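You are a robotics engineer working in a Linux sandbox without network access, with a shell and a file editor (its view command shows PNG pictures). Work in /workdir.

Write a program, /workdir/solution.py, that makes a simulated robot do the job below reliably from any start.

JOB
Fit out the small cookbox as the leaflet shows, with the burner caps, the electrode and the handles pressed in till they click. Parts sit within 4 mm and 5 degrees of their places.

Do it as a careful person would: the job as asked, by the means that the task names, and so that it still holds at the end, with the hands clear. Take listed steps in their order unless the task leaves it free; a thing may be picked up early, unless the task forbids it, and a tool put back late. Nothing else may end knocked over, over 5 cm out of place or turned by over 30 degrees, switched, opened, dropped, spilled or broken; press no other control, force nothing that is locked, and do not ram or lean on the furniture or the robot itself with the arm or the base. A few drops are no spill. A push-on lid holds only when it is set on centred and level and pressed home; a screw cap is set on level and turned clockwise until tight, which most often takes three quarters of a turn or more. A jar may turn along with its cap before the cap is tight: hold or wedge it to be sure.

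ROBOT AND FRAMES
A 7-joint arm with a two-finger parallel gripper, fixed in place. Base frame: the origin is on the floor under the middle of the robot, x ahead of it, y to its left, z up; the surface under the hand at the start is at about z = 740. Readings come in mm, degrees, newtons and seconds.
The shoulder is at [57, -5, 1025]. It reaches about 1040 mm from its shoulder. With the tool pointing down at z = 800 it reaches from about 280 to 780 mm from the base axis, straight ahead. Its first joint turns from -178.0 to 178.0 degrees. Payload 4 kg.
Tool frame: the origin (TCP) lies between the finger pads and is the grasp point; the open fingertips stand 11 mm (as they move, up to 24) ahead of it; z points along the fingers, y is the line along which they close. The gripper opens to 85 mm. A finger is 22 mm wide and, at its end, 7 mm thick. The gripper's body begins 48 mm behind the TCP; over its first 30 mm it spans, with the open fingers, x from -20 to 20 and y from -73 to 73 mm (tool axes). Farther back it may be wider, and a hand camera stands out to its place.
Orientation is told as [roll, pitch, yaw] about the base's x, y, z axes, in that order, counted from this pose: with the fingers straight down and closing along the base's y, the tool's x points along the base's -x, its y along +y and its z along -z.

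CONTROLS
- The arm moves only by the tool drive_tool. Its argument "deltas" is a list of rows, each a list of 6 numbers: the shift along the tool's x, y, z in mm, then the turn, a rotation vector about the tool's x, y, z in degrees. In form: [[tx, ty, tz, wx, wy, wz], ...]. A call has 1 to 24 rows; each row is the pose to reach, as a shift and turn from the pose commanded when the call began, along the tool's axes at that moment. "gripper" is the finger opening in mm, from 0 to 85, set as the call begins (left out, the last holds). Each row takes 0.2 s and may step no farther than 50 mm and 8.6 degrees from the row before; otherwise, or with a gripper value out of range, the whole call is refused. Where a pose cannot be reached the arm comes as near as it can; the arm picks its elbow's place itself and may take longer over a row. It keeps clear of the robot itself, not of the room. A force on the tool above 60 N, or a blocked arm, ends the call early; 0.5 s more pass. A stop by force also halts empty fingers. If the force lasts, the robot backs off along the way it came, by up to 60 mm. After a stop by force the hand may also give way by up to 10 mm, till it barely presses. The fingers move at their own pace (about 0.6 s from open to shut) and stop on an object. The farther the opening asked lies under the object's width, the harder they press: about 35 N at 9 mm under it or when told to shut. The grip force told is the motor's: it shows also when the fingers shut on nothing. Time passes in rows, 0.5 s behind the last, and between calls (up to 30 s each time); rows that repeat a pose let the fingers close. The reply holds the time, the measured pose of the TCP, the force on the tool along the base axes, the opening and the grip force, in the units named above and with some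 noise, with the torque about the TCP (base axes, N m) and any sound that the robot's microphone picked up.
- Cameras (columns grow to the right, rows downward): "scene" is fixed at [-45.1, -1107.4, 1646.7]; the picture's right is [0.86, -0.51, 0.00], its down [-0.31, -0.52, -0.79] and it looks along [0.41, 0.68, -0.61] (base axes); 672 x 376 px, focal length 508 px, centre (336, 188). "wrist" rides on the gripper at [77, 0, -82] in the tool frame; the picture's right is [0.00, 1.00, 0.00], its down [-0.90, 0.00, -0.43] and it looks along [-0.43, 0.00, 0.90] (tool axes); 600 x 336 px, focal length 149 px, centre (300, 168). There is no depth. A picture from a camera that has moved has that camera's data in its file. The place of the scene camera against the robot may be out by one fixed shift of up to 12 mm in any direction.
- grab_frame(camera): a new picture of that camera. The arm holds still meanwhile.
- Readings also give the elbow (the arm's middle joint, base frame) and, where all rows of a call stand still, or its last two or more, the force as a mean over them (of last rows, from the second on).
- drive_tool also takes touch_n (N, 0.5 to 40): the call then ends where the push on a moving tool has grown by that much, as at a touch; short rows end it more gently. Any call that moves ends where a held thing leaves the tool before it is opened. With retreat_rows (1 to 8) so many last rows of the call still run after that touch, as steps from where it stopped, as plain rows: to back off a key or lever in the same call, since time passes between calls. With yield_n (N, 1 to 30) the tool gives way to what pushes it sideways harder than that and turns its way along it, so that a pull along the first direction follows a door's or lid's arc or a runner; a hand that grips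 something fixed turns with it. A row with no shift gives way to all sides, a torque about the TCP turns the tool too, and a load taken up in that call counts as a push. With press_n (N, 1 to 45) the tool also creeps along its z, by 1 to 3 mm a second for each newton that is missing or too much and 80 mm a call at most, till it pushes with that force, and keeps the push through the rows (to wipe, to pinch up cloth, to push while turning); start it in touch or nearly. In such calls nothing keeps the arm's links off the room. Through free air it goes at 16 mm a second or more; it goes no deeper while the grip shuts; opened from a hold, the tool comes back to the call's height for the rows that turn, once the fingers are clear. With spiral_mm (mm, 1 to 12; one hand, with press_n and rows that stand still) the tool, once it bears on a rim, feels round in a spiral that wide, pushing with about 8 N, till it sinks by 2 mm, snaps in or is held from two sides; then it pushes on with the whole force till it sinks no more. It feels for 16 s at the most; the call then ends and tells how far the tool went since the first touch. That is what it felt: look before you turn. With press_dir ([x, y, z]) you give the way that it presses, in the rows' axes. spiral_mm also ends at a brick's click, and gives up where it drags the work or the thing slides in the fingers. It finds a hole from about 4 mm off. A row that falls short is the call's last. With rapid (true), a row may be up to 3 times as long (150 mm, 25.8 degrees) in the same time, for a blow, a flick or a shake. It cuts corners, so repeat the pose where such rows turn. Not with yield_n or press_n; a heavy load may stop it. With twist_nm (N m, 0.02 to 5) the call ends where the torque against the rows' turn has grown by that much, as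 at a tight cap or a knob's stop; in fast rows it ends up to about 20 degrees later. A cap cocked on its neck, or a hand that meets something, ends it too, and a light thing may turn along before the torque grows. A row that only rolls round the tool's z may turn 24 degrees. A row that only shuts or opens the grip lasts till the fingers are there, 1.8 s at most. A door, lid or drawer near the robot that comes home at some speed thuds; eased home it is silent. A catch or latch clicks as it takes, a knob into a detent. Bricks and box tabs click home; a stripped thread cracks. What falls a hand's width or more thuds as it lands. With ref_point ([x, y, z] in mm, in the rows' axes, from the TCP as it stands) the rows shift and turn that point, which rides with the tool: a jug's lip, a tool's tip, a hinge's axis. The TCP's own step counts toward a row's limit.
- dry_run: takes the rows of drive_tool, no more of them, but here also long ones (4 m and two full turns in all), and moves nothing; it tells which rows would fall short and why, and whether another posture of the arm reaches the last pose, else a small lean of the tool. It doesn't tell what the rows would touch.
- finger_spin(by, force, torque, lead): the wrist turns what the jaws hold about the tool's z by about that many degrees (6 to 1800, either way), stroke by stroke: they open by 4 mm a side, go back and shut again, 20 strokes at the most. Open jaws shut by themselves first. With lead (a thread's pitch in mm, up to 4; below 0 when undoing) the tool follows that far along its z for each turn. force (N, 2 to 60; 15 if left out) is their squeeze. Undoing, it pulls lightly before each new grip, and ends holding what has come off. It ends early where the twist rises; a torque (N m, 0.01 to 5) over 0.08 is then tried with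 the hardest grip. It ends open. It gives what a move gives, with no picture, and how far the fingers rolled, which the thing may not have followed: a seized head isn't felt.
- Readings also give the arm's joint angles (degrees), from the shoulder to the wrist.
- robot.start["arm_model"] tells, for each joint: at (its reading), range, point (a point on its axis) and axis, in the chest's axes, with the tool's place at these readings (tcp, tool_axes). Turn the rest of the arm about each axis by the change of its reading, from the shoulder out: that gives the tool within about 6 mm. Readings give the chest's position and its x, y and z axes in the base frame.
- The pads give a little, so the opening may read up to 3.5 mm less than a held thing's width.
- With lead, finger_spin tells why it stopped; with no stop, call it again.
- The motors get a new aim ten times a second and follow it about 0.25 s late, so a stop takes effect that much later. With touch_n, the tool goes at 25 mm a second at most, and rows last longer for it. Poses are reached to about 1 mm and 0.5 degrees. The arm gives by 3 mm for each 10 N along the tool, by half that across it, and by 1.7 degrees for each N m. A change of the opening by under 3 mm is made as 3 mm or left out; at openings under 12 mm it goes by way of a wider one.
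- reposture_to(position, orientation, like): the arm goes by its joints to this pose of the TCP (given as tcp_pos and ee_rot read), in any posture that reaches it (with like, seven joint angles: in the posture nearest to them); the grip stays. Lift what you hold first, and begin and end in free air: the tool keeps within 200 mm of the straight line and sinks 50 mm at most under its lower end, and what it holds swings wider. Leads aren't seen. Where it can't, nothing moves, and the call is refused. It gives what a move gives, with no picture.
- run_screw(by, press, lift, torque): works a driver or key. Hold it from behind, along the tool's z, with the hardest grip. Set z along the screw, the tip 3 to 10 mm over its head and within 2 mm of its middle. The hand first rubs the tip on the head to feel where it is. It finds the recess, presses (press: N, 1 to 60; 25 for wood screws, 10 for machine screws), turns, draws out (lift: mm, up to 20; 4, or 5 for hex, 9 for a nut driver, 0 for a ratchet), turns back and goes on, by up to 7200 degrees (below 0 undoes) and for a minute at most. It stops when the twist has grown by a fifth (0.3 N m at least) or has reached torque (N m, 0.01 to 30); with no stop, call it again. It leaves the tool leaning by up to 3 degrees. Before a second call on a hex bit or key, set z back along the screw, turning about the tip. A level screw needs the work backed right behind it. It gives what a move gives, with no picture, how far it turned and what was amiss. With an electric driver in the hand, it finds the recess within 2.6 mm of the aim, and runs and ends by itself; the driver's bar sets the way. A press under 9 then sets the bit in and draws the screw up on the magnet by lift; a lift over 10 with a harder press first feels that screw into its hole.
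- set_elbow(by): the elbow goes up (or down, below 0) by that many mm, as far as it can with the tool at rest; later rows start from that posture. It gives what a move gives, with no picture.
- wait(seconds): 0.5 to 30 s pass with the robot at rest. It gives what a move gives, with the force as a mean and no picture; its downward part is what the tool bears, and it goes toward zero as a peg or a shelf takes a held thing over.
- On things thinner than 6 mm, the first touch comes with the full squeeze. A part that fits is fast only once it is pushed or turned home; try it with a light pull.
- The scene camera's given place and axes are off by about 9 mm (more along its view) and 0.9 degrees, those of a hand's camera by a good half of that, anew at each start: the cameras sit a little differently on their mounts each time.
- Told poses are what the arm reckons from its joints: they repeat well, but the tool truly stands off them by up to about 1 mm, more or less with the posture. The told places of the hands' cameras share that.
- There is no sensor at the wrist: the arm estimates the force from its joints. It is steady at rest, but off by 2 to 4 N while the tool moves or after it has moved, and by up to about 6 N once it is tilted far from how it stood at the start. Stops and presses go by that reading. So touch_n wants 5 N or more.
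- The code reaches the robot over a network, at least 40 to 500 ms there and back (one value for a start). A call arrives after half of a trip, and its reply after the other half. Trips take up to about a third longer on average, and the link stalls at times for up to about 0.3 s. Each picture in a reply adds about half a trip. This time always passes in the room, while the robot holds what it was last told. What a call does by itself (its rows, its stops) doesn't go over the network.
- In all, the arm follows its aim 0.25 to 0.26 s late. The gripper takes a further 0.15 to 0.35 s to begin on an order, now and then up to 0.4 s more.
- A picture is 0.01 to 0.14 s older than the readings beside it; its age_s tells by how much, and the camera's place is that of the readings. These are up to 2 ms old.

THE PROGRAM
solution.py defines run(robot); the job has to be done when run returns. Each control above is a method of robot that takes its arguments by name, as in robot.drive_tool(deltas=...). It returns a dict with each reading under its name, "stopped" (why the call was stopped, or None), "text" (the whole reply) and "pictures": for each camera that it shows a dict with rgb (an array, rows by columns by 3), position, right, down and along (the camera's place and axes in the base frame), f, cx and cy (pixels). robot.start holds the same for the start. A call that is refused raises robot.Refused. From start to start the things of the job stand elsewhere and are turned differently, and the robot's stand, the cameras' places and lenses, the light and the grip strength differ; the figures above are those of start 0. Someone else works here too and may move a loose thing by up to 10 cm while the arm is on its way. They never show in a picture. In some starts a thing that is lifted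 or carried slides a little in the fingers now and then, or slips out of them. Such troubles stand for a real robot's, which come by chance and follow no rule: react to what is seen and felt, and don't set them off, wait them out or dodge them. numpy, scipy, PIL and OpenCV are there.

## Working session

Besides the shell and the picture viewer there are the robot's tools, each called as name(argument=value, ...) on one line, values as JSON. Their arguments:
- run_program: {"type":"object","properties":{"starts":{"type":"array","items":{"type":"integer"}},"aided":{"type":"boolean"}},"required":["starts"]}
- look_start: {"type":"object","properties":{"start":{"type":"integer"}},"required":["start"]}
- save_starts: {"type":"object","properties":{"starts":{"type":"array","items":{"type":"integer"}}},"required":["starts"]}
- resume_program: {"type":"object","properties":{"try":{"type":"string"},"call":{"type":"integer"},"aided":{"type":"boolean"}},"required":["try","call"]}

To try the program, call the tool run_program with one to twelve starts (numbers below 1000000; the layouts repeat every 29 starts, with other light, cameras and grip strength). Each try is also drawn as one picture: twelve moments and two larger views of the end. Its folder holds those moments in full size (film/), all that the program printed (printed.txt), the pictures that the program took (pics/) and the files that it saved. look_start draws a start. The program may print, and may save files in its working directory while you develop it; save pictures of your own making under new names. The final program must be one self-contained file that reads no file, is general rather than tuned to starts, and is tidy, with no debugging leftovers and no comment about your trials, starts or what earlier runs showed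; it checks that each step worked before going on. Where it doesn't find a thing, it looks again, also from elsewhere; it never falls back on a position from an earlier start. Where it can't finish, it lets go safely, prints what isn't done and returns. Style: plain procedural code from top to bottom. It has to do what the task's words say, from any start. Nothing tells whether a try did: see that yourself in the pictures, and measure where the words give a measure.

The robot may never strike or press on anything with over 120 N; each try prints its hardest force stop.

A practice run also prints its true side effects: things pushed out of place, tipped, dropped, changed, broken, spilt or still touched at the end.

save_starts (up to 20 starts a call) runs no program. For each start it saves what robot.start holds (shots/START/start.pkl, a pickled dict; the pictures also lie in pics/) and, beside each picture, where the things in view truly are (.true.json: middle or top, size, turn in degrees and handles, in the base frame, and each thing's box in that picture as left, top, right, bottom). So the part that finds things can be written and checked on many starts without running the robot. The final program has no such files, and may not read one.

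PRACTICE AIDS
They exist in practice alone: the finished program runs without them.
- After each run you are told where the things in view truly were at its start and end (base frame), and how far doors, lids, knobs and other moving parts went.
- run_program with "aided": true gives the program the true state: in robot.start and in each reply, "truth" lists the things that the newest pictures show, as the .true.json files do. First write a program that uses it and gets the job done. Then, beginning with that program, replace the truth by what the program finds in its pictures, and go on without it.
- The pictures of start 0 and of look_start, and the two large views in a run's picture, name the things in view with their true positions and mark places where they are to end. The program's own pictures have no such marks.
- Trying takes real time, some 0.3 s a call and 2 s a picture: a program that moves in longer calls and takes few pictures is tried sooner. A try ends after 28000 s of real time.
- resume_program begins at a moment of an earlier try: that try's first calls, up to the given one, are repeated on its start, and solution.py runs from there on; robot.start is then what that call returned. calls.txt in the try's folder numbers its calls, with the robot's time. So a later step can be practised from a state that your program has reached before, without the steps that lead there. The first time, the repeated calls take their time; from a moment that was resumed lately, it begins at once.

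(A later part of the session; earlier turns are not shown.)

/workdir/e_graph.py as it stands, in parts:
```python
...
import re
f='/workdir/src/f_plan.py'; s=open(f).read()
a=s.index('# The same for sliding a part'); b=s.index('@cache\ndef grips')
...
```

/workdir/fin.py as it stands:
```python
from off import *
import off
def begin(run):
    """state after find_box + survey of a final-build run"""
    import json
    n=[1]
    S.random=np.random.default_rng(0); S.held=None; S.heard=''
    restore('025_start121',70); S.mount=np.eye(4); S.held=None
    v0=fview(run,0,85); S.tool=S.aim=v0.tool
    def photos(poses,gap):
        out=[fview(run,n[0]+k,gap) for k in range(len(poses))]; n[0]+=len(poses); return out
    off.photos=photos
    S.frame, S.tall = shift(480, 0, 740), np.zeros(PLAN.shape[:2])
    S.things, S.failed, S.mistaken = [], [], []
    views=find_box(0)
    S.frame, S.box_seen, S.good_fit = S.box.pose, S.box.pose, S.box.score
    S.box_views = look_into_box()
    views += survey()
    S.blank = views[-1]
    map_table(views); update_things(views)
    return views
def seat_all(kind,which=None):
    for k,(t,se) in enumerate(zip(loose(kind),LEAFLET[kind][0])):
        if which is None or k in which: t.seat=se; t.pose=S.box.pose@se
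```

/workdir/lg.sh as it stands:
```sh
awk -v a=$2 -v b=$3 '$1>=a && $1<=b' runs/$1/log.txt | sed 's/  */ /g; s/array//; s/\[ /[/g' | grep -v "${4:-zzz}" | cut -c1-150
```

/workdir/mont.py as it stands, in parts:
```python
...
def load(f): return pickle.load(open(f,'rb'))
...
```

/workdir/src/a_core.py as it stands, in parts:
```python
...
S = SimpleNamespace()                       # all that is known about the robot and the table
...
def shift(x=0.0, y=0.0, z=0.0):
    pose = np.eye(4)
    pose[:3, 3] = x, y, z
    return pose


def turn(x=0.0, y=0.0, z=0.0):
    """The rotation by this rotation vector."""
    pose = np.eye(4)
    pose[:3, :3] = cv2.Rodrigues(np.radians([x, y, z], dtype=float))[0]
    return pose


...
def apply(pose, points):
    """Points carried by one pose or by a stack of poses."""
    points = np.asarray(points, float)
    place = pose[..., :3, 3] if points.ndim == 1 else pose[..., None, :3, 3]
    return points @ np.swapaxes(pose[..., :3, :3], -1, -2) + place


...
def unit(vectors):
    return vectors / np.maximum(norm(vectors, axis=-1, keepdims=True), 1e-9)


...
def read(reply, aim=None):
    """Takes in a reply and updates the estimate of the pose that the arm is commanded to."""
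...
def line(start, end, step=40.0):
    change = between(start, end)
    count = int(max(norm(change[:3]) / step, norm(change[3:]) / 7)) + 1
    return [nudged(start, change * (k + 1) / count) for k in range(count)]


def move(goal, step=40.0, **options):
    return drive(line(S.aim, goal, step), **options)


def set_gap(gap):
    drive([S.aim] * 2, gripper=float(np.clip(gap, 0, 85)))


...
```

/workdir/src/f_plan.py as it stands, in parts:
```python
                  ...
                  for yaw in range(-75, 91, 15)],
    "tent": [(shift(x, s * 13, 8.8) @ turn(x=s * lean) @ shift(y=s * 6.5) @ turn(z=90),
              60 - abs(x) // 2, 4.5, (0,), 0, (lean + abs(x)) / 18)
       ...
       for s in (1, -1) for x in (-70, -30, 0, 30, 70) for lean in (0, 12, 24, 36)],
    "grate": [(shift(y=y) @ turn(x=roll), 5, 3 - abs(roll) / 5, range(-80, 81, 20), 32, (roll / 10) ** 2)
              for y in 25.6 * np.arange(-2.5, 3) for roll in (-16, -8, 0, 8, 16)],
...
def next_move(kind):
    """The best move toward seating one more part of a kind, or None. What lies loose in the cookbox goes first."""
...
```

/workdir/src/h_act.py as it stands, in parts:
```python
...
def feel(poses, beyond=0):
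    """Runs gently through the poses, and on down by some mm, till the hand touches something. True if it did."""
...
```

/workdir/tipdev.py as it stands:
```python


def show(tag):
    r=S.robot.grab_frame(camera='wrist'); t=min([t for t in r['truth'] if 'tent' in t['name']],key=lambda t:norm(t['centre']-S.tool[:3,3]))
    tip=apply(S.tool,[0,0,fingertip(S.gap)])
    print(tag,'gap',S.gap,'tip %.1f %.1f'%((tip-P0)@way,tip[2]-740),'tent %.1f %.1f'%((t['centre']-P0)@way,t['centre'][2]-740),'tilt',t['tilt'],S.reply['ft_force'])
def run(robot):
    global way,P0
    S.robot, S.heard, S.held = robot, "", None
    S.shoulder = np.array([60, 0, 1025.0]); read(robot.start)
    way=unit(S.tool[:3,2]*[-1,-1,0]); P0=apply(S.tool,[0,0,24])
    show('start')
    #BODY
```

```bash
cd /workdir && python - <<'E'
import re
s=open('src/f_plan.py').read()
a=s.index('    "tent": [(shift(x, s * 13'); b=s.index('    "grate": [(shift(y=y) @ turn(x=roll), 5,')
s=s[:a]+'''    "tent": [(shift(x, s * y, z) @ turn(x=s * (roll + lean)) @ shift(y=s * 6.5) @ turn(z=90),
              min(60, 95 - abs(x)), 4.5, (0,), 0, handicap + (lean + abs(x)) / 18)
             for y, z, roll, handicap in ((13, 8.8, 0, 0), (6.5, 13.3, 0, 4), (12, -4.7, 145, 0))
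             for s in (1, -1) for x in (-70, -40, -15, 0, 15, 40, 70) for lean in (0, 12, 24, 36)]
    + [(shift(), 0, -12.3, range(-80, 81, 20), 45, 3)],
'''+s[b:]
open('src/f_plan.py','w').write(s)
E
export OMP_NUM_THREADS=1 OPENBLAS_NUM_THREADS=1; timeout 400 python w4.py tent "range(100)" > w4.txt; wc -l w4.txt; grep -E "None|\*" w4.txt; grep -c slide w4.txt
cat > w7.py <<'E'
from fin import *
import os
vars(S).update(pickle.load(open('w1.pkl','rb')))
p=next_move('tent'); print(p.purpose,p.cost,p.tool,p.goal[:3,3],p.width)
os.makedirs('runs/x128',exist_ok=True)
st={k:getattr(S,k,None) for k in('mount','table_colour','camera','frame','in_hand','failed')}|dict(box=S.box.pose,things=[(t.kind,t.pose,t.seat,t.score) for t in S.things],held=None)
pickle.dump(dict(state=st),open('runs/x128/p001.pkl','wb')); np.savez_compressed('runs/x128/table.npz',top=S.top,tall=S.tall)
E
python w7.py && python rs.py x128 1 tent
```

```text
100 w4.txt
('tent', 8) 7 [48.0, 164.0] -1 [0.0, 0.6, -0.8] None 1
('tent', 20) 6 [-33.0, 177.0] -4 [0.0, -0.6, -0.8] None 1
('tent', 52) 5 [-22.0, 174.0] -4 [0.0, 0.0, 1.0] None 1
('tent', 62) 5 [-43.0, 172.0] -1 [-0.0, -0.6, -0.8] ('lay*', 3) 4
('tent', 64) 16 [51.0, 184.0] -3 [0.0, -0.6, -0.8] None 1
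('tent', 66) 4 [-49.0, 172.0] -174 [0.0, -0.0, 1.0] None 1
('tent', 69) 5 [-8.0, 172.0] -1 [-0.0, -0.6, -0.8] None 1
('tent', 70) 5 [-31.0, 168.0] 0 [0.0, 0.0, 1.0] ('lay*', 3) 5
('tent', 72) 3 [43.0, 172.0] 4 [-0.0, -0.0, 1.0] None 1
27
slide 21.717525190006565 [[  0.16   0.99  -0.04 738.35]
 [  0.97  -0.17  -0.19  58.99]
 [ -0.19  -0.01  -0.98 763.96]
 [  0.     0.     0.     1.  ]] [705.82 145.25 751.17] 60
2050 solution.py
```

resume_program(try="037_start128", call=377, aided=true)

```text
start 128: the program ran to its end; ended at 1080 s after 165 calls; force stops 0; side effects: none; picture: runs/038_start128/film.png
truly, at the start (base frame, mm): short burner middle [399.0, 219.0, 759.0], turned 180.0 degrees; small grate middle [475.0, -484.0, 745.0], turned -6.0 degrees; short burner middle [453.0, 219.0, 759.0], turned 180.0 degrees; small grate middle [697.0, -451.0, 745.0], turned 179.0 degrees; short heat tent middle [519.0, 264.0, 752.0], turned 5.0 degrees; short heat tent middle [617.0, 217.0, 752.0], turned 17.0 degrees; short heat tent middle [739.0, 304.0, 752.0], turned -7.0 degrees; crossover tube middle [460.0, -197.0, 747.0], turned -94.0 degrees; burner cap middle [476.0, 27.0, 749.0], turned -7.0 degrees; burner cap middle [475.0, -48.0, 749.0], turned -66.0 degrees; carry handle middle [396.0, -31.0, 763.0], turned 0.0 degrees; carry handle middle [419.0, -307.0, 757.0], turned -101.0 degrees; spark electrode middle [440.0, 81.0, 760.0], turned 179.0 degrees
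truly, at the end (base frame, mm): short burner middle [617.0, -183.0, 778.0], turned -90.0 degrees; small grate middle [475.0, -484.0, 745.0], turned -6.0 degrees; short burner middle [616.0, -39.0, 778.0], turned -90.0 degrees; small grate middle [697.0, -451.0, 745.0], turned 179.0 degrees; short heat tent middle [618.0, -39.0, 806.0], turned -90.0 degrees; short heat tent middle [620.0, -183.0, 806.0], turned 90.0 degrees; short heat tent middle [618.0, -112.0, 806.0], turned -90.0 degrees; crossover tube middle [638.0, -110.0, 778.0], turned -90.0 degrees; carry handle middle [396.0, -31.0, 763.0], turned 0.0 degrees; carry handle middle [419.0, -307.0, 757.0], turned -101.0 degrees; small cookbox middle [618.0, -112.0, 786.0], turned -90.0 degrees; cookbox leaflet middle [924.0, -130.0, 873.0], turned -95.0 degrees
```

```bash
cd /workdir && bash lg.sh 038_start128 0 2000
```

```text
 752 c9 p5 check_box True [-0.6 -3. 0.4] s0.50 TRUE[-0.7 -0.3] y-0.4 t0 
 768 c15 p8 study tent [117.4 159.1 11.1] yaw170 tilt146 s1.21 TRUE[-0.6 -0.5 -1.3] y-0.3 t146 views 3 
 768 c15 p8 >> slide tent cost 21.7 lean 11,11 grip [0. 0.3 -15.6] to [86.5 254.2 11.1] yaw170 tilt146
 780 c18 p9 reach_for (([-0.7, 0.5, -0. ]), 's0.43', 'TRUE[-0.6 -0.5 -1.3] y-0.3 t146') 
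 784 c19 p9 feel (True, 'left -1.7', '') 
 794 c23 p9 slide True 
 805 c30 p12 update_things +tent [92.7 251.2 10. ] yaw171 tilt145 s1.14 TRUE[-0.9 -0.5 -0.2] y0.2 t146; -tent 
 805 c30 p12 study tent [92.9 251. 10.6] yaw171 tilt145 s1.08 TRUE[-1.1 -0.4 -0.8] y0.3 t146 views 3 
 805 c30 p12 >> lay tent cost 16.3 lean 1,44 grip [0. -23.5 -10.5] to [2. 376. 21.3] yaw-120 tilt100
 814 c33 p13 reach_for (([-0.8, -0.2, 0. ]), 's0.57', 'TRUE[-1.1 -0.4 -0.8] y0.3 t146') 
 819 c36 p14 look_in_hand [-0.1 0.3 0.4 -0. 0.1 0.1] s0.61 TRUE[-0.2 0.2 -0.3] y0.3 t145 
 821 c37 p14 pick (True, 6.8) 
 826 c40 p15 look_in_hand [-0.3 -0.3 0.3 -0. -0.1 -0.1] s0.69 TRUE[-0.3 0.4 -0.3] y-0.0 t99 
 832 c43 p15 feel (True, 'left -0.0', ([4.8, 379.6, 21.1])) 
 841 c47 p15 lay True 
 857 c54 p18 update_things +tent [0.5 377. 10. ] yaw60 tilt145 s1.30 TRUE[-0.6 -0.3 -0.2] y0.0 t146; -tent 
 871 c60 p21 study tent [0.6 376.7 10.7] yaw60 tilt145 s1.09 TRUE[-0.7 0. -0.9] y-0.0 t146 views 3 
 871 c60 p21 >> lay tent cost 16.3 lean 10,45 grip [3.5 24.4 -11.8] to [2. 314. 21.3] yaw60 tilt100
 878 c63 p22 reach_for (([-0.2, -0.2, 0. ]), 's0.62', 'TRUE[-0.7 0. -0.9] y-0.0 t146') 
 884 c66 p23 look_in_hand [0.3 0.2 0.1 0.1 0.4 0.2] s0.55 TRUE[-0.8 0.4 0.1] y0.1 t146 
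 886 c67 p23 pick (True, 6.8) 
 889 c70 p24 look_in_hand [0.2 -0.3 0.3 0.1 0.1 0.1] s0.66 TRUE[-0.6 -0.1 0.3] y-0.8 t100 
 895 c73 p24 feel (True, 'left -0.1', ([4.9, 316.8, 21.1])) 
 904 c77 p24 lay True 
 917 c83 p27 update_things +tent [5.4 313.5 10. ] yaw62 tilt145 s1.21 TRUE[-0.6 -0.7 -0.2] y0.3 t146; -tent 
 929 c89 p30 study tent [5.2 312.6 10.7] yaw62 tilt145 s1.14 TRUE[-0.4 0.1 -1. ] y0.2 t146 views 3 
 929 c89 p30 >> lay tent cost 16.4 lean 10,45 grip [3.5 24.4 -11.8] to [2. 314. 21.3] yaw60 tilt100
 936 c92 p31 reach_for (([-0. , 0.1, 0. ]), 's0.66', 'TRUE[-0.4 0.1 -1. ] y0.2 t146') 
 941 c95 p32 look_in_hand [-0.2 0.2 0.2 0. 0.2 0.1] s0.56 TRUE[-0.4 0.2 0.1] y-0.5 t145 
 943 c96 p32 pick (True, 6.8) 
 947 c99 p33 look_in_hand [-0. -0.2 0.3 0. 0.1 0.2] s0.69 TRUE[0.5 0.7 -0.5] y-0.2 t100 
 954 c102 p33 feel (True, 'left -0.0', ([5.1, 317.2, 21.1])) 
 963 c106 p33 lay True 
 974 c112 p36 update_things +tent [4.6 314.2 10. ] yaw60 tilt145 s1.11 TRUE[-0.7 -0.5 -0.2] y-0.1 t146; -tent 
 990 c118 p39 study tent [4.7 313.7 10.6] yaw60 tilt145 s1.26 TRUE[-0.8 0.1 -0.8] y0.1 t146 views 3 
 990 c118 p39 >> lay tent cost 16.6 lean 1,44 grip [0. 23.5 -10.5] to [2. 376. 21.3] yaw180 tilt100
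 999 c121 p40 reach_for (([0.1, 0.1, 0. ]), 's0.62', 'TRUE[-0.8 0.1 -0.8] y0.1 t146') 
1004 c124 p41 look_in_hand [-0.1 -0.2 0.1 0. 0.4 -0.1] s0.61 TRUE[-0.7 -1.1 -0.5] y0.0 t145 
1006 c125 p41 pick (True, 6.8) 
1012 c128 p42 look_in_hand [-0. 0.1 0.2 0.1 0. -0. ] s0.62 TRUE[-0.2 0.5 -0.1] y0.0 t99 
1018 c131 p42 feel (True, 'left 0.5', ([5.4, 379.3, 21.7])) 
1027 c135 p42 lay True 
1037 c141 p45 update_things +tent [2.5 330.2 12.4] yaw-0 tilt0 s1.73 TRUE[-0.6 0.5 -0.6] y0.2 t0; -tent 
1037 c141 p45 study tent [2.5 330.2 12.5] yaw-0 tilt0 s1.72 TRUE[-0.6 0.5 -0.7] y0.2 t0 views 3 
1037 c141 p45 >> seat tent cost 0.0 lean 0,0 grip [0. 0. 10.5] to [-0.2 -74.9 66.2] yaw0 tilt0
1046 c144 p46 reach_for (([-0.2, 0.2, -0. ]), 's0.81', 'TRUE[-0.6 0.5 -0.7] y0.2 t0') 
1051 c147 p47 look_in_hand [-0.3 0.1 0.6 0.2 0.1 0.1] s0.76 TRUE[-0.4 -0.4 -0.5] y0.2 t0 
1053 c148 p47 pick (True, 44.1) 
1058 c151 p48 look_in_hand [-0.1 0.4 0.1 0.2 -0.1 0. ] s0.69 TRUE[-0.1 0.3 -0.8] y-0.3 t1 
1058 c151 p48 check_box True [-0.2 -0.1 0. ] s0.56 TRUE[-0.5 -0.3] y-0.4 t0 
1066 c154 p48 feel (True, 'left -0.0', ([0.5, -72.2, 66. ])) 
1079 c165 p52 check_box True [0.2 -0. -0. ] s0.50 TRUE[-0.7 -0.2] y-0.4 t0 
1079 c165 p52 note_if_seated True [0.8 -74.3 65.9] yaw0 tilt1 
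1079 c165 p52 confirm True tent s1.37 TRUE[0.7 0.8 -0.3] y-0.4 t0 
1079 c165 p52 seat True 
1079 c165 p52 END cpu 46
```

```bash
cd /workdir && cat tip.sh; sed -n '17,23p;40,47p;70,77p;128,135p' runs/038_start128/moves.txt | cut -c1-220; wc -l runs/038_start128/calls.txt; sed -n '1,2p;415,425p' runs/038_start128/calls.txt
```

```text
cd /workdir; cat src/*.py tipdev.py > solution.py; sed 's/^/    /' >> solution.py
27 803.0 14 [613.9, 113.2, 839.7] [0.1, -0.2, 147.5] [39.9, 56.9, 59.4, 78.2, -49.2, 72.4, -10.2] [-1.3, 0.5, -1.4] 0.0 {'gripper': 0.0}
29 805.4 5 [695.6, 241.1, 839.1] [0.4, -0.3, 147.6] [35.6, 68.8, 56.5, 40.6, -51.0, 87.1, -35.1] [-0.2, 0.6, -2.2] 0.0 {'gripper': 0.0}
31 812.6 5 [710.3, 128.9, 805.7] [-1.2, -0.2, 170.8] [28.4, 67.7, 53.7, 51.4, -50.7, 79.3, 2.5] [-0.2, 1.4, -1.3] 18.8 {'gripper': 19.0}
32 813.7 1 [710.3, 129.0, 805.6] [-1.2, -0.2, 170.8] [28.4, 67.7, 53.7, 51.4, -50.6, 79.3, 2.5] [-0.1, 1.4, -1.4] 18.8 {}
34 817.3 11 [709.2, 128.6, 772.2] [-1.2, -0.2, 170.8] [28.5, 69.8, 52.3, 53.0, -51.3, 75.7, 3.3] [-0.1, 2.1, -0.1] 18.8 {'touch_n': 6}
35 819.1 2 [709.3, 128.9, 773.0] [-1.4, -0.2, 170.8] [28.5, 69.7, 52.2, 53.2, -51.4, 75.7, 3.5] [-0.6, 2.9, 3.2] 6.8 {'gripper': 0.0}
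37 821.2 3 [708.9, 129.2, 794.5] [-1.1, -0.2, 170.8] [28.4, 68.1, 52.5, 52.1, -50.1, 77.8, 2.6] [0.4, 0.9, -3.8] 6.8 {}
61 877.3 9 [633.6, 264.0, 807.1] [-1.3, -10.0, -119.6] [42.2, 70.0, 53.1, 44.4, -42.4, 88.5, 51.9] [-0.8, 0.4, -1.9] 18.8 {'gripper': 19.0}
62 878.3 1 [633.7, 264.0, 807.2] [-1.3, -10.0, -119.6] [42.2, 70.0, 53.1, 44.4, -42.4, 88.5, 51.9] [-0.8, 0.5, -2.0] 18.8 {}
64 881.9 11 [632.6, 263.9, 774.6] [-1.4, -10.0, -119.6] [42.7, 72.4, 53.3, 46.1, -44.0, 85.5, 52.7] [-0.8, 1.2, -0.9] 18.8 {'touch_n': 6}
65 883.5 2 [632.8, 263.8, 774.7] [-1.4, -10.0, -119.6] [42.7, 72.4, 53.3, 46.0, -44.0, 85.5, 52.7] [-0.7, 1.2, -0.4] 6.8 {'gripper': 0.0}
67 885.7 3 [632.0, 263.9, 796.7] [-1.3, -10.0, -119.6] [42.6, 70.6, 53.3, 45.5, -42.9, 87.3, 52.3] [-0.8, 1.0, -2.0] 6.8 {}
68 888.1 7 [615.3, 212.6, 805.3] [44.5, -7.4, -127.3] [77.2, 76.7, 73.2, 87.6, -35.9, 43.5, 40.4] [-1.2, 1.1, -3.1] 6.8 {}
69 889.1 1 [615.6, 212.6, 805.2] [44.4, -7.4, -127.3] [77.1, 76.6, 73.2, 87.6, -35.9, 43.5, 40.4] [-1.2, 1.0, -3.0] 6.8 {}
71 890.7 1 [616.4, 211.8, 806.1] [44.4, -7.4, -127.3] [77.0, 76.6, 73.2, 87.5, -35.9, 43.5, 40.5] [-1.2, 1.0, -3.1] 6.8 {}
103 955.5 2 [616.9, 212.6, 787.7] [44.4, -7.8, -126.9] [75.1, 74.6, 66.1, 87.1, -27.0, 39.5, 33.1] [-1.5, 2.8, -1.0] 13.1 {'gripper': 13.0}
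104 957.3 5 [602.7, 220.6, 783.7] [44.5, -7.8, -126.9] [77.0, 74.9, 66.0, 88.2, -27.0, 39.7, 31.8] [-0.9, 1.8, -1.0] 13.1 {'touch_n': 14}
105 959.0 2 [602.7, 220.6, 783.8] [44.4, -7.8, -126.9] [77.0, 74.9, 66.0, 88.2, -27.0, 39.8, 31.8] [-0.9, 1.7, -0.9] 23.9 {'gripper': 24.0}
106 963.0 15 [550.6, 250.3, 783.4] [44.5, -7.8, -126.9] [84.4, 74.6, 66.5, 91.3, -26.2, 42.2, 27.3] [-1.2, 1.0, -2.7] 23.9 {'touch_n': 14}
107 968.0 15 [509.2, 256.4, 840.5] [0.0, 0.2, 158.0] [64.6, 55.4, 66.4, 90.1, -53.1, 70.6, -10.4] [0.0, 0.6, -1.2] 0.0 {'gripper': 0.0}
109 971.0 8 [602.6, 147.5, 857.5] [0.0, -24.9, -157.1] [29.2, 69.7, 51.0, 36.8, -37.5, 108.8, 22.8] [-1.0, -0.9, -0.9] 0.0 {'gripper': 0.0}
111 973.5 5 [543.1, 288.6, 858.5] [0.0, -25.0, -157.0] [41.5, 69.5, 49.7, 36.3, -41.9, 110.3, 8.9] [-1.1, 0.5, 0.1] 0.0 {'gripper': 0.0}
113 980.4 4 [599.7, 197.5, 839.0] [-0.2, 0.0, -160.1] [46.1, 55.9, 54.7, 76.1, -45.9, 70.9, 30.9] [-0.2, 0.5, -1.6] 0.0 {'gripper': 0.0}
542 runs/038_start128/calls.txt
1 4.9 s drive_tool
2 5.2 s grab_frame
415 825.3 s drive_tool
416 826.4 s drive_tool
417 826.7 s grab_frame
418 828.0 s drive_tool
419 829.0 s drive_tool
420 832.4 s drive_tool
421 834.0 s drive_tool
422 835.9 s drive_tool
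423 837.5 s drive_tool
424 841.4 s drive_tool
425 845.9 s drive_tool
```

```bash
cd /workdir && cat tipdev.py; grep -E '^(41|42|43|44|45|46|47|72|73|74|75) ' runs/038_start128/moves.txt | cut -c1-220
```

```text
def show(tag):
    r=S.robot.grab_frame(camera='wrist'); t=min([t for t in r['truth'] if 'tent' in t['name']],key=lambda t:norm(t['centre']-S.tool[:3,3]))
    tip=apply(S.tool,[0,0,fingertip(S.gap)])
    print(tag,'gap',S.gap,'tip %.1f %.1f'%((tip-P0)@way,tip[2]-740),'tent %.1f %.1f'%((t['centre']-P0)@way,t['centre'][2]-740),'tilt',t['tilt'],S.reply['ft_force'])
def run(robot):
    global way,P0
    S.robot, S.heard, S.held = robot, "", None
    S.shoulder = np.array([60, 0, 1025.0]); read(robot.start)
    way=unit(S.tool[:3,2]*[-1,-1,0]); P0=apply(S.tool,[0,0,24])
    show('start')
    #BODY
41 828.0 1 [616.1, 271.0, 804.2] [43.8, -0.1, -120.0] [78.6, 70.0, 64.0, 90.4, -29.4, 31.1, 34.9] [-0.3, 1.7, -3.1] 6.8 {}
42 829.0 1 [616.1, 271.0, 804.2] [43.8, -0.1, -120.0] [78.6, 70.0, 64.0, 90.4, -29.4, 31.1, 34.9] [-0.2, 1.6, -3.2] 6.8 {}
43 832.4 12 [615.6, 271.4, 786.5] [43.8, -0.1, -120.1] [78.2, 71.6, 62.8, 90.4, -29.8, 29.7, 33.9] [-1.5, 1.1, -0.4] 6.8 {'touch_n': 6}
44 834.0 2 [615.7, 271.4, 786.6] [43.8, -0.1, -120.1] [78.2, 71.5, 62.8, 90.4, -29.8, 29.7, 33.9] [-0.9, 0.8, -0.8] 13.1 {'gripper': 13.0}
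45 835.9 5 [601.7, 278.5, 782.3] [43.8, -0.1, -120.1] [80.2, 72.0, 62.9, 91.3, -29.9, 30.0, 32.5] [-1.2, 1.3, -1.4] 13.1 {'touch_n': 14}
46 837.5 2 [601.8, 278.6, 782.4] [43.9, 0.2, -120.1] [80.3, 71.9, 62.9, 91.5, -30.0, 29.6, 32.4] [-1.3, 1.8, -2.0] 23.9 {'gripper': 24.0}
47 841.4 15 [549.4, 308.7, 782.9] [43.9, 0.2, -120.1] [88.0, 72.3, 64.4, 93.8, -29.2, 32.9, 27.3] [0.5, 1.8, -2.0] 23.9 {'touch_n': 14}
72 891.8 1 [616.3, 211.8, 806.0] [44.4, -7.4, -127.3] [77.0, 76.6, 73.2, 87.5, -35.9, 43.5, 40.5] [-1.3, 1.0, -3.0] 6.8 {}
73 895.0 12 [616.1, 211.8, 787.9] [44.8, -7.4, -127.0] [77.2, 78.8, 72.8, 87.8, -37.8, 42.2, 40.5] [-1.1, 1.4, 0.1] 6.8 {'touch_n': 6}
74 896.7 2 [616.2, 211.8, 787.8] [44.7, -7.9, -127.0] [77.0, 78.9, 72.9, 87.3, -37.4, 42.8, 40.5] [-0.9, 1.5, -0.8] 12.7 {'gripper': 13.0}
75 898.5 5 [602.0, 220.3, 783.4] [44.7, -7.9, -127.0] [79.0, 79.2, 72.7, 88.3, -37.3, 43.0, 39.1] [-0.2, 2.0, -1.5] 12.7 {'touch_n': 14}
```

```bash
cd /workdir && bash tip.sh <<'E'
set_gap(13); show('open')
for k in range(4):
    move(shift(*4*way[:2],-1)@S.aim,4,touch_n=14); show('step')
set_gap(24); show('open')
for k in range(3):
    move(shift(*6*way[:2],0)@S.aim,4,touch_n=14); show('step')
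E
```

```text
(no output)
```

resume_program(try="038_start128", call=420, aided=true)

```text
start 128: the program ran to its end; ended at 850 s after 19 calls; force stops 0; side effects: none; picture: runs/039_start128/film.png
truly, at the start (base frame, mm): short burner middle [399.0, 219.0, 759.0], turned 180.0 degrees; small grate middle [475.0, -484.0, 745.0], turned -6.0 degrees; short burner middle [453.0, 219.0, 759.0], turned 180.0 degrees; small grate middle [697.0, -451.0, 745.0], turned 179.0 degrees; short heat tent middle [519.0, 264.0, 752.0], turned 5.0 degrees; short heat tent middle [617.0, 217.0, 752.0], turned 17.0 degrees; short heat tent middle [739.0, 304.0, 752.0], turned -7.0 degrees; crossover tube middle [460.0, -197.0, 747.0], turned -94.0 degrees; burner cap middle [476.0, 27.0, 749.0], turned -7.0 degrees; burner cap middle [475.0, -48.0, 749.0], turned -66.0 degrees; carry handle middle [396.0, -31.0, 763.0], turned 0.0 degrees; carry handle middle [419.0, -307.0, 757.0], turned -101.0 degrees; spark electrode middle [440.0, 81.0, 760.0], turned 179.0 degrees
truly, at the end (base frame, mm): short burner middle [617.0, -183.0, 778.0], turned -90.0 degrees; small grate middle [475.0, -484.0, 745.0], turned -6.0 degrees; short burner middle [616.0, -39.0, 778.0], turned -90.0 degrees; small grate middle [697.0, -451.0, 745.0], turned 179.0 degrees; short heat tent middle [618.0, -39.0, 806.0], turned -90.0 degrees; short heat tent middle [607.0, 275.0, 750.0], turned 152.0 degrees; short heat tent middle [618.0, -112.0, 806.0], turned -90.0 degrees; crossover tube middle [638.0, -110.0, 778.0], turned -90.0 degrees; burner cap middle [688.0, -183.0, 788.0], turned -82.0 degrees; carry handle middle [396.0, -31.0, 763.0], turned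 0.0 degrees; carry handle middle [419.0, -307.0, 757.0], turned -101.0 degrees; burners carton middle [952.0, 331.0, 800.0], turned -91.0 degrees; small cookbox middle [618.0, -112.0, 786.0], turned -90.0 degrees
start gap 6.8 tip -0.3 28.8 tent 10.6 21.0 tilt 99 [-1.5, 1.1, -0.4]
open gap 13.1 tip -0.5 28.8 tent 7.5 20.0 tilt 108 [-0.9, 1.0, -0.8]
step gap 13.1 tip 3.6 27.6 tent 12.3 10.0 tilt 146 [-1.6, 0.6, -1.4]
step gap 13.1 tip 7.0 27.5 tent 14.5 10.0 tilt 146 [-0.3, 0.7, -0.3]
step gap 13.7 tip 10.9 26.2 tent 19.5 10.0 tilt 146 [-0.1, 0.0, 0.6]
step gap 13.7 tip 15.0 25.0 tent 24.8 10.0 tilt 146 [0.2, 1.1, 1.1]
open gap 23.6 tip 16.3 25.2 tent 26.2 10.0 tilt 146 [-0.5, 1.4, -1.4]
step gap 23.6 tip 21.9 25.4 tent 26.2 10.0 tilt 146 [-0.4, 1.8, -1.1]
step gap 23.6 tip 28.0 25.5 tent 26.2 10.0 tilt 146 [-0.6, 1.9, -2.2]
step gap 23.6 tip 33.9 25.2 tent 26.2 10.0 tilt 146 [0.3, 1.7, -2.4]
```

```bash
cd /workdir && bash tip.sh <<'E'
move(shift(z=10)@S.aim)
c=apply(S.aim,[0,0,8]); move(shift(*c)@turn(*np.cross([0,0,1],way)*15)@shift(*-c)@S.aim); show('turned')
feel(line(S.aim,shift(z=-9)@S.aim,2),5); show('down')
set_gap(10); show('open')
for k in range(4):
    move(shift(*4*way[:2],-1)@S.aim,4,touch_n=14); show('step')
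set_gap(14); show('open')
for k in range(3):
    move(shift(*4*way[:2],-1)@S.aim,4,touch_n=14); show('step')
set_gap(24); show('open')
for k in range(3):
    move(shift(*20*way[:2],0)@S.aim,4,touch_n=14); show('step')
E
```

```text
(no output)
```

resume_program(try="038_start128", call=420, aided=true)

```text
start 128: the program ran to its end; ended at 867 s after 32 calls; force stops 0; side effects: none; picture: runs/040_start128/film.png
truly, at the start (base frame, mm): short burner middle [399.0, 219.0, 759.0], turned 180.0 degrees; small grate middle [475.0, -484.0, 745.0], turned -6.0 degrees; short burner middle [453.0, 219.0, 759.0], turned 180.0 degrees; small grate middle [697.0, -451.0, 745.0], turned 179.0 degrees; short heat tent middle [519.0, 264.0, 752.0], turned 5.0 degrees; short heat tent middle [617.0, 217.0, 752.0], turned 17.0 degrees; short heat tent middle [739.0, 304.0, 752.0], turned -7.0 degrees; crossover tube middle [460.0, -197.0, 747.0], turned -94.0 degrees; burner cap middle [476.0, 27.0, 749.0], turned -7.0 degrees; burner cap middle [475.0, -48.0, 749.0], turned -66.0 degrees; carry handle middle [396.0, -31.0, 763.0], turned 0.0 degrees; carry handle middle [419.0, -307.0, 757.0], turned -101.0 degrees; spark electrode middle [440.0, 81.0, 760.0], turned 179.0 degrees
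truly, at the end (base frame, mm): short burner middle [617.0, -183.0, 778.0], turned -90.0 degrees; small grate middle [475.0, -484.0, 745.0], turned -6.0 degrees; short burner middle [616.0, -39.0, 778.0], turned -90.0 degrees; small grate middle [697.0, -451.0, 745.0], turned 179.0 degrees; short heat tent middle [618.0, -39.0, 806.0], turned -90.0 degrees; short heat tent middle [590.0, 286.0, 752.0], turned -31.0 degrees; short heat tent middle [618.0, -112.0, 806.0], turned -90.0 degrees; crossover tube middle [638.0, -110.0, 778.0], turned -90.0 degrees; burner cap middle [688.0, -183.0, 788.0], turned -82.0 degrees; carry handle middle [396.0, -31.0, 763.0], turned 0.0 degrees; carry handle middle [419.0, -307.0, 757.0], turned -101.0 degrees; burners carton middle [952.0, 331.0, 800.0], turned -91.0 degrees; panel pack middle [450.0, 720.0, 685.0], turned 0.0 degrees; small cookbox middle [618.0, -112.0, 786.0], turned -90.0 degrees
start gap 6.8 tip -0.3 28.8 tent 10.6 21.0 tilt 99 [-1.5, 1.1, -0.4]
turned gap 6.8 tip -3.8 41.9 tent 4.7 32.0 tilt 84 [-2.2, 1.6, -3.0]
down gap 6.8 tip -3.1 33.0 tent 5.6 23.0 tilt 84 [-2.2, 2.7, -1.2]
open gap 10.1 tip -3.1 33.1 tent 3.4 22.0 tilt 91 [-2.0, 2.6, -1.1]
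step gap 10.4 tip 0.6 33.5 tent 4.7 23.0 tilt 86 [-1.9, 0.9, 1.4]
step gap 10.8 tip 4.0 33.7 tent 7.0 23.0 tilt 82 [-2.1, 0.2, 4.1]
step gap 10.4 tip 8.9 30.4 tent 12.8 25.0 tilt 67 [-2.0, 2.3, 1.7]
step gap 10.4 tip 12.5 30.1 tent 15.0 25.0 tilt 63 [-1.0, 1.2, 1.3]
open gap 14.4 tip 12.3 28.6 tent 14.2 25.0 tilt 67 [-1.3, 2.1, -0.6]
step gap 14.8 tip 16.3 28.9 tent 16.4 25.0 tilt 61 [-1.9, 1.8, 1.0]
step gap 15.2 tip 21.3 28.4 tent 20.0 25.0 tilt 53 [-2.6, 1.7, 2.1]
step gap 15.2 tip 25.1 27.6 tent 22.2 24.0 tilt 46 [-2.3, 1.6, 2.0]
open gap 23.9 tip 23.2 31.8 tent 17.8 22.0 tilt 88 [-1.1, 1.1, -1.1]
step gap 23.9 tip 44.6 25.7 tent 41.1 23.0 tilt 34 [-1.1, 0.9, -2.2]
step gap 23.9 tip 64.8 26.1 tent 50.0 20.0 tilt 24 [-2.2, 2.2, -1.7]
step gap 23.9 tip 84.9 26.2 tent 46.4 12.0 tilt 0 [-1.1, 2.4, -1.9]
```

```bash
cd /workdir && bash tip.sh <<'E'
move(shift(z=39-(P0[2]-740))@S.aim)
ax=S.aim[:3,0]*[1,1,0]; way=unit(np.cross(ax,[0,0,1])); way=way*np.sign(way@-S.aim[:3,2])
c=apply(S.aim,[0,0,8]); move(shift(*c)@turn(*np.cross([0,0,1],way)*13)@shift(*-c)@S.aim); show('turned')
feel(line(S.aim,shift(z=-9)@S.aim,2),5); show('down'); print(S.reply['joint angles'])
for gap,reach,rise in (10,14,-4),(15,14,-3),(20,50,0):
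    set_gap(gap); show('open')
    move(shift(*reach*way[:2],rise)@S.aim,4,touch_n=14); show('step')
E
```

```text
(no output)
```

resume_program(try="038_start128", call=450, aided=true)

```text
start 128: the program ran to its end; ended at 917 s after 18 calls; force stops 0; side effects: none; picture: runs/041_start128/film.png
truly, at the start (base frame, mm): short burner middle [399.0, 219.0, 759.0], turned 180.0 degrees; small grate middle [475.0, -484.0, 745.0], turned -6.0 degrees; short burner middle [453.0, 219.0, 759.0], turned 180.0 degrees; small grate middle [697.0, -451.0, 745.0], turned 179.0 degrees; short heat tent middle [519.0, 264.0, 752.0], turned 5.0 degrees; short heat tent middle [617.0, 217.0, 752.0], turned 17.0 degrees; short heat tent middle [739.0, 304.0, 752.0], turned -7.0 degrees; crossover tube middle [460.0, -197.0, 747.0], turned -94.0 degrees; burner cap middle [476.0, 27.0, 749.0], turned -7.0 degrees; burner cap middle [475.0, -48.0, 749.0], turned -66.0 degrees; carry handle middle [396.0, -31.0, 763.0], turned 0.0 degrees; carry handle middle [419.0, -307.0, 757.0], turned -101.0 degrees; spark electrode middle [440.0, 81.0, 760.0], turned 179.0 degrees
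truly, at the end (base frame, mm): short burner middle [617.0, -183.0, 778.0], turned -90.0 degrees; small grate middle [475.0, -484.0, 745.0], turned -6.0 degrees; short burner middle [616.0, -39.0, 778.0], turned -90.0 degrees; small grate middle [697.0, -451.0, 745.0], turned 179.0 degrees; short heat tent middle [618.0, -39.0, 806.0], turned -90.0 degrees; short heat tent middle [596.0, 222.0, 752.0], turned -32.0 degrees; short heat tent middle [618.0, -112.0, 806.0], turned -90.0 degrees; crossover tube middle [638.0, -110.0, 778.0], turned -90.0 degrees; burner cap middle [688.0, -183.0, 788.0], turned -82.0 degrees; carry handle middle [396.0, -31.0, 763.0], turned 0.0 degrees; carry handle middle [419.0, -307.0, 757.0], turned -101.0 degrees; small cookbox middle [618.0, -112.0, 786.0], turned -90.0 degrees; burners carton middle [952.0, 331.0, 800.0], turned -91.0 degrees
start gap 6.8 tip -0.3 30.6 tent 8.9 21.0 tilt 100 [-1.1, 1.4, 0.1]
turned gap 6.8 tip -1.8 41.6 tent 4.9 30.0 tilt 87 [-1.7, 2.6, -2.1]
down gap 7.2 tip -2.6 34.2 tent 4.7 23.0 tilt 88 [-1.6, 2.0, 0.4]
[83.3, 89.6, 78.3, 88.0, -35.2, 41.0, 29.0]
open gap 10.4 tip -2.4 33.4 tent 3.9 22.0 tilt 92 [-1.5, 2.3, -0.9]
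step gap 10.4 tip 12.0 30.3 tent 14.1 25.0 tilt 67 [-0.3, 1.9, 1.5]
open gap 14.4 tip 11.7 29.0 tent 13.3 25.0 tilt 70 [-1.3, 1.0, -0.5]
step gap 15.6 tip 25.2 28.5 tent 22.7 25.0 tilt 49 [-0.8, -0.3, 2.9]
open gap 20.3 tip 25.5 28.9 tent 24.1 24.0 tilt 46 [-0.4, 1.1, -1.6]
step gap 20.3 tip 75.7 26.3 tent 39.3 12.0 tilt 0 [-0.6, 0.8, -1.7]
```

resume_program(try="033_start111", call=195, aided=true)

```text
start 111: the program ran to its end; ended at 427 s after 18 calls; force stops 0; side effects: none; picture: runs/042_start111/film.png
truly, at the start (base frame, mm): short burner middle [163.0, 401.0, 759.0], turned -135.0 degrees; small grate middle [689.0, -86.0, 745.0], turned 42.0 degrees; short burner middle [201.0, 440.0, 759.0], turned -135.0 degrees; small grate middle [814.0, 153.0, 745.0], turned 32.0 degrees; short heat tent middle [278.0, 472.0, 752.0], turned -149.0 degrees; short heat tent middle [335.0, 536.0, 752.0], turned 43.0 degrees; short heat tent middle [394.0, 672.0, 752.0], turned -140.0 degrees; crossover tube middle [358.0, 299.0, 747.0], turned -43.0 degrees; burner cap middle [235.0, 321.0, 749.0], turned -122.0 degrees; burner cap middle [579.0, 17.0, 749.0], turned -23.0 degrees; carry handle middle [450.0, 188.0, 757.0], turned 20.0 degrees; carry handle middle [450.0, 110.0, 763.0], turned 45.0 degrees; spark electrode middle [277.0, 342.0, 760.0], turned 11.0 degrees; small cookbox middle [550.0, 325.0, 786.0], turned -45.0 degrees
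truly, at the end (base frame, mm): short burner middle [163.0, 401.0, 759.0], turned -135.0 degrees; small grate middle [689.0, -86.0, 745.0], turned 42.0 degrees; short burner middle [200.0, 441.0, 759.0], turned -134.0 degrees; small grate middle [814.0, 153.0, 745.0], turned 32.0 degrees; short heat tent middle [250.0, 484.0, 750.0], turned -115.0 degrees; short heat tent middle [550.0, 325.0, 806.0], turned -45.0 degrees; short heat tent middle [274.0, 601.0, 750.0], turned -12.0 degrees; crossover tube middle [358.0, 299.0, 747.0], turned -43.0 degrees; burner cap middle [235.0, 321.0, 749.0], turned -122.0 degrees; burner cap middle [579.0, 17.0, 749.0], turned -23.0 degrees; carry handle middle [450.0, 188.0, 757.0], turned 20.0 degrees; carry handle middle [450.0, 110.0, 763.0], turned 45.0 degrees; spark electrode middle [277.0, 342.0, 760.0], turned 11.0 degrees; small cookbox middle [550.0, 325.0, 786.0], turned -45.0 degrees; burners carton middle [475.0, 872.0, 800.0], turned -46.0 degrees
start gap 6.7 tip -0.3 30.3 tent 8.8 21.0 tilt 100 [0.5, 0.0, 1.5]
turned gap 6.7 tip -1.9 41.9 tent 4.8 31.0 tilt 87 [2.2, 1.3, -1.5]
down gap 6.7 tip -2.9 35.0 tent 4.8 24.0 tilt 87 [2.9, -0.4, 0.4]
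[35.9, 77.1, -25.3, 51.1, -31.0, 75.3, 38.2]
open gap 10.0 tip -3.0 35.1 tent -5.8 10.0 tilt 146 [2.1, 0.2, 0.9]
step gap 10.0 tip 12.4 31.3 tent -5.8 10.0 tilt 146 [1.8, -0.3, 0.6]
open gap 14.8 tip 11.5 30.9 tent -5.8 10.0 tilt 146 [1.6, -0.2, 0.6]
step gap 14.8 tip 25.4 27.6 tent -5.8 10.0 tilt 146 [1.4, -0.4, 0.2]
open gap 20.0 tip 25.2 27.9 tent -5.8 10.0 tilt 146 [1.5, -0.4, 0.1]
step gap 20.0 tip 75.5 27.8 tent -5.8 10.0 tilt 146 [0.1, 0.2, -0.5]
```

```bash
cd /workdir && bash tip.sh <<'E'
move(shift(z=39-(P0[2]-740))@S.aim)
ax=S.aim[:3,0]*[1,1,0]; way=unit(np.cross(ax,[0,0,1])); way=way*np.sign(way@-S.aim[:3,2])
c=apply(S.aim,[0,0,8]); move(shift(*c)@turn(*np.cross([0,0,1],way)*13)@shift(*-c)@S.aim); show('turned')
feel(line(S.aim,shift(z=-9)@S.aim,2),5); show('down'); print(S.reply['joint angles'])
move(shift(z=-4)@S.aim); show('press')
for gap,reach,rise in (10,14,-2),(15,14,-2),(20,50,0):
    set_gap(gap); show('open')
    move(shift(*reach*way[:2],rise)@S.aim,4,touch_n=14); show('step')
E
```

```text
(no output)
```

resume_program(try="033_start111", call=195, aided=true)

```text
start 111: the program ran to its end; ended at 430 s after 20 calls; force stops 0; side effects: none; picture: runs/043_start111/film.png
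truly, at the start (base frame, mm): short burner middle [163.0, 401.0, 759.0], turned -135.0 degrees; small grate middle [689.0, -86.0, 745.0], turned 42.0 degrees; short burner middle [201.0, 440.0, 759.0], turned -135.0 degrees; small grate middle [814.0, 153.0, 745.0], turned 32.0 degrees; short heat tent middle [278.0, 472.0, 752.0], turned -149.0 degrees; short heat tent middle [335.0, 536.0, 752.0], turned 43.0 degrees; short heat tent middle [394.0, 672.0, 752.0], turned -140.0 degrees; crossover tube middle [358.0, 299.0, 747.0], turned -43.0 degrees; burner cap middle [235.0, 321.0, 749.0], turned -122.0 degrees; burner cap middle [579.0, 17.0, 749.0], turned -23.0 degrees; carry handle middle [450.0, 188.0, 757.0], turned 20.0 degrees; carry handle middle [450.0, 110.0, 763.0], turned 45.0 degrees; spark electrode middle [277.0, 342.0, 760.0], turned 11.0 degrees; small cookbox middle [550.0, 325.0, 786.0], turned -45.0 degrees
truly, at the end (base frame, mm): short burner middle [163.0, 401.0, 759.0], turned -135.0 degrees; small grate middle [689.0, -86.0, 745.0], turned 42.0 degrees; short burner middle [200.0, 441.0, 759.0], turned -134.0 degrees; small grate middle [814.0, 153.0, 745.0], turned 32.0 degrees; short heat tent middle [250.0, 484.0, 750.0], turned -115.0 degrees; short heat tent middle [550.0, 325.0, 806.0], turned -45.0 degrees; short heat tent middle [323.0, 583.0, 752.0], turned 166.0 degrees; crossover tube middle [358.0, 299.0, 747.0], turned -43.0 degrees; burner cap middle [235.0, 321.0, 749.0], turned -122.0 degrees; burner cap middle [579.0, 17.0, 749.0], turned -23.0 degrees; carry handle middle [450.0, 188.0, 757.0], turned 20.0 degrees; carry handle middle [450.0, 110.0, 763.0], turned 45.0 degrees; spark electrode middle [277.0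, 342.0, 760.0], turned 11.0 degrees; small cookbox middle [550.0, 325.0, 786.0], turned -45.0 degrees; burners carton middle [475.0, 872.0, 800.0], turned -46.0 degrees
start gap 6.7 tip -0.3 30.3 tent 8.8 21.0 tilt 100 [0.5, 0.0, 1.5]
turned gap 6.7 tip -2.1 41.6 tent 4.8 30.0 tilt 87 [2.7, 1.2, -1.9]
down gap 6.7 tip -3.1 34.2 tent 4.8 23.0 tilt 87 [3.4, 0.6, 1.7]
[36.0, 77.2, -25.2, 50.9, -31.0, 75.4, 37.8]
press gap 7.0 tip -3.1 33.4 tent 4.4 22.0 tilt 88 [3.1, 0.5, 5.7]
open gap 10.4 tip -3.5 36.0 tent 0.4 21.0 tilt 99 [2.2, -0.1, 4.1]
step gap 10.4 tip 10.7 29.7 tent 13.9 25.0 tilt 66 [1.7, 1.8, 3.6]
open gap 15.2 tip 10.9 27.8 tent 13.0 25.0 tilt 69 [2.0, 0.7, 0.6]
step gap 14.1 tip 23.7 29.3 tent 23.4 25.0 tilt 55 [0.0, 1.1, 5.3]
open gap 19.6 tip 23.6 29.7 tent 25.2 25.0 tilt 52 [1.6, 0.0, -0.9]
step gap 19.6 tip 75.6 25.5 tent 46.4 12.0 tilt 0 [3.0, -0.6, 0.1]
```

```bash
cd /workdir && bash tip.sh <<'E'
move(shift(z=39-(P0[2]-740))@S.aim)
ax=S.aim[:3,0]*[1,1,0]; way=unit(np.cross(ax,[0,0,1])); way=way*np.sign(way@-S.aim[:3,2])
c=apply(S.aim,[0,0,8]); move(shift(*c)@turn(*np.cross([0,0,1],way)*13)@shift(*-c)@S.aim); show('turned')
feel(line(S.aim,shift(z=-9)@S.aim,2),5); show('down')
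for gap,reach,rise in (0,2,-4),(13,20,-4),(20,56,0):
    set_gap(gap); show('open')
    move(shift(*reach*way[:2],rise)@S.aim,4,touch_n=20); show('step')
E
```

```text
(no output)
```

resume_program(try="033_start111", call=195, aided=true)

```text
start 111: the program ran to its end; ended at 428 s after 18 calls; force stops 0; side effects: none; picture: runs/044_start111/film.png
truly, at the start (base frame, mm): short burner middle [163.0, 401.0, 759.0], turned -135.0 degrees; small grate middle [689.0, -86.0, 745.0], turned 42.0 degrees; short burner middle [201.0, 440.0, 759.0], turned -135.0 degrees; small grate middle [814.0, 153.0, 745.0], turned 32.0 degrees; short heat tent middle [278.0, 472.0, 752.0], turned -149.0 degrees; short heat tent middle [335.0, 536.0, 752.0], turned 43.0 degrees; short heat tent middle [394.0, 672.0, 752.0], turned -140.0 degrees; crossover tube middle [358.0, 299.0, 747.0], turned -43.0 degrees; burner cap middle [235.0, 321.0, 749.0], turned -122.0 degrees; burner cap middle [579.0, 17.0, 749.0], turned -23.0 degrees; carry handle middle [450.0, 188.0, 757.0], turned 20.0 degrees; carry handle middle [450.0, 110.0, 763.0], turned 45.0 degrees; spark electrode middle [277.0, 342.0, 760.0], turned 11.0 degrees; small cookbox middle [550.0, 325.0, 786.0], turned -45.0 degrees
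truly, at the end (base frame, mm): short burner middle [163.0, 401.0, 759.0], turned -135.0 degrees; small grate middle [689.0, -86.0, 745.0], turned 42.0 degrees; short burner middle [200.0, 441.0, 759.0], turned -134.0 degrees; small grate middle [814.0, 153.0, 745.0], turned 32.0 degrees; short heat tent middle [250.0, 484.0, 750.0], turned -115.0 degrees; short heat tent middle [550.0, 325.0, 806.0], turned -45.0 degrees; short heat tent middle [276.0, 600.0, 750.0], turned -11.0 degrees; crossover tube middle [358.0, 299.0, 747.0], turned -43.0 degrees; burner cap middle [235.0, 321.0, 749.0], turned -122.0 degrees; burner cap middle [579.0, 17.0, 749.0], turned -23.0 degrees; carry handle middle [450.0, 188.0, 757.0], turned 20.0 degrees; carry handle middle [450.0, 110.0, 763.0], turned 45.0 degrees; spark electrode middle [277.0, 342.0, 760.0], turned 11.0 degrees; small cookbox middle [550.0, 325.0, 786.0], turned -45.0 degrees; burners carton middle [475.0, 872.0, 800.0], turned -46.0 degrees
start gap 6.7 tip -0.3 30.3 tent 8.8 21.0 tilt 100 [0.5, 0.0, 1.5]
turned gap 6.7 tip -1.9 41.9 tent 4.8 31.0 tilt 87 [2.2, 1.3, -1.5]
down gap 6.7 tip -2.9 35.0 tent 4.8 24.0 tilt 87 [2.9, -0.4, 0.4]
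open gap 6.7 tip -2.9 35.5 tent 4.8 24.0 tilt 87 [2.8, 0.1, 1.5]
step gap 7.0 tip -1.3 34.2 tent 5.7 23.0 tilt 87 [1.6, 1.1, 5.7]
open gap 12.9 tip -1.3 34.0 tent -3.5 10.0 tilt 146 [2.2, -0.3, 1.5]
step gap 12.9 tip 19.7 27.0 tent -3.5 10.0 tilt 146 [2.2, 0.9, 0.3]
open gap 20.0 tip 19.6 27.4 tent -3.5 10.0 tilt 146 [2.2, 0.9, 0.3]
step gap 20.0 tip 76.0 26.8 tent -3.5 10.0 tilt 146 [1.7, -0.5, 1.6]
```

resume_program(try="038_start128", call=450, aided=true)

```text
start 128: the program ran to its end; ended at 918 s after 18 calls; force stops 0; side effects: none; picture: runs/045_start128/film.png
truly, at the start (base frame, mm): short burner middle [399.0, 219.0, 759.0], turned 180.0 degrees; small grate middle [475.0, -484.0, 745.0], turned -6.0 degrees; short burner middle [453.0, 219.0, 759.0], turned 180.0 degrees; small grate middle [697.0, -451.0, 745.0], turned 179.0 degrees; short heat tent middle [519.0, 264.0, 752.0], turned 5.0 degrees; short heat tent middle [617.0, 217.0, 752.0], turned 17.0 degrees; short heat tent middle [739.0, 304.0, 752.0], turned -7.0 degrees; crossover tube middle [460.0, -197.0, 747.0], turned -94.0 degrees; burner cap middle [476.0, 27.0, 749.0], turned -7.0 degrees; burner cap middle [475.0, -48.0, 749.0], turned -66.0 degrees; carry handle middle [396.0, -31.0, 763.0], turned 0.0 degrees; carry handle middle [419.0, -307.0, 757.0], turned -101.0 degrees; spark electrode middle [440.0, 81.0, 760.0], turned 179.0 degrees
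truly, at the end (base frame, mm): short burner middle [617.0, -183.0, 778.0], turned -90.0 degrees; small grate middle [475.0, -484.0, 745.0], turned -6.0 degrees; short burner middle [616.0, -39.0, 778.0], turned -90.0 degrees; small grate middle [697.0, -451.0, 745.0], turned 179.0 degrees; short heat tent middle [618.0, -39.0, 806.0], turned -90.0 degrees; short heat tent middle [588.0, 228.0, 752.0], turned -32.0 degrees; short heat tent middle [618.0, -112.0, 806.0], turned -90.0 degrees; crossover tube middle [638.0, -110.0, 778.0], turned -90.0 degrees; burner cap middle [688.0, -183.0, 788.0], turned -82.0 degrees; carry handle middle [396.0, -31.0, 763.0], turned 0.0 degrees; carry handle middle [419.0, -307.0, 757.0], turned -101.0 degrees; small cookbox middle [618.0, -112.0, 786.0], turned -90.0 degrees; burners carton middle [952.0, 331.0, 800.0], turned -91.0 degrees
start gap 6.8 tip -0.3 30.6 tent 8.9 21.0 tilt 100 [-1.1, 1.4, 0.1]
turned gap 6.8 tip -1.8 41.6 tent 4.9 30.0 tilt 87 [-1.7, 2.6, -2.1]
down gap 7.2 tip -2.6 34.2 tent 4.7 23.0 tilt 88 [-1.6, 2.0, 0.4]
open gap 7.2 tip -2.5 34.2 tent 4.7 23.0 tilt 88 [-1.8, 2.1, 0.8]
step gap 7.2 tip -1.7 33.8 tent 6.1 22.0 tilt 87 [-0.5, 0.9, 5.8]
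open gap 13.1 tip -1.6 33.7 tent 2.5 22.0 tilt 96 [-1.7, 2.1, -1.4]
step gap 14.1 tip 19.3 29.3 tent 19.9 25.0 tilt 55 [-0.7, 0.2, 3.5]
open gap 19.6 tip 19.3 29.5 tent 21.3 25.0 tilt 51 [-0.1, 1.3, -2.1]
step gap 19.6 tip 75.7 26.2 tent 49.3 12.0 tilt 0 [-0.9, 1.4, -1.9]
```

```bash
cd /workdir && bash tip.sh <<'E'
move(shift(z=39-(P0[2]-740))@S.aim)
ax=S.aim[:3,0]*[1,1,0]; way=unit(np.cross(ax,[0,0,1])); way=way*np.sign(way@-S.aim[:3,2])
c=apply(S.aim,[0,0,8]); move(shift(*c)@turn(*np.cross([0,0,1],way)*13)@shift(*-c)@S.aim); show('turned')
feel(line(S.aim,shift(z=-9)@S.aim,2),5); show('down')
for gap,reach,rise in (0,2,-4),(9,12,-2),(14,12,-2),(20,52,0):
    set_gap(gap); show('open')
    move(shift(*reach*way[:2],rise)@S.aim,4,touch_n=20); show('step')
E
```

```text
(no output)
```

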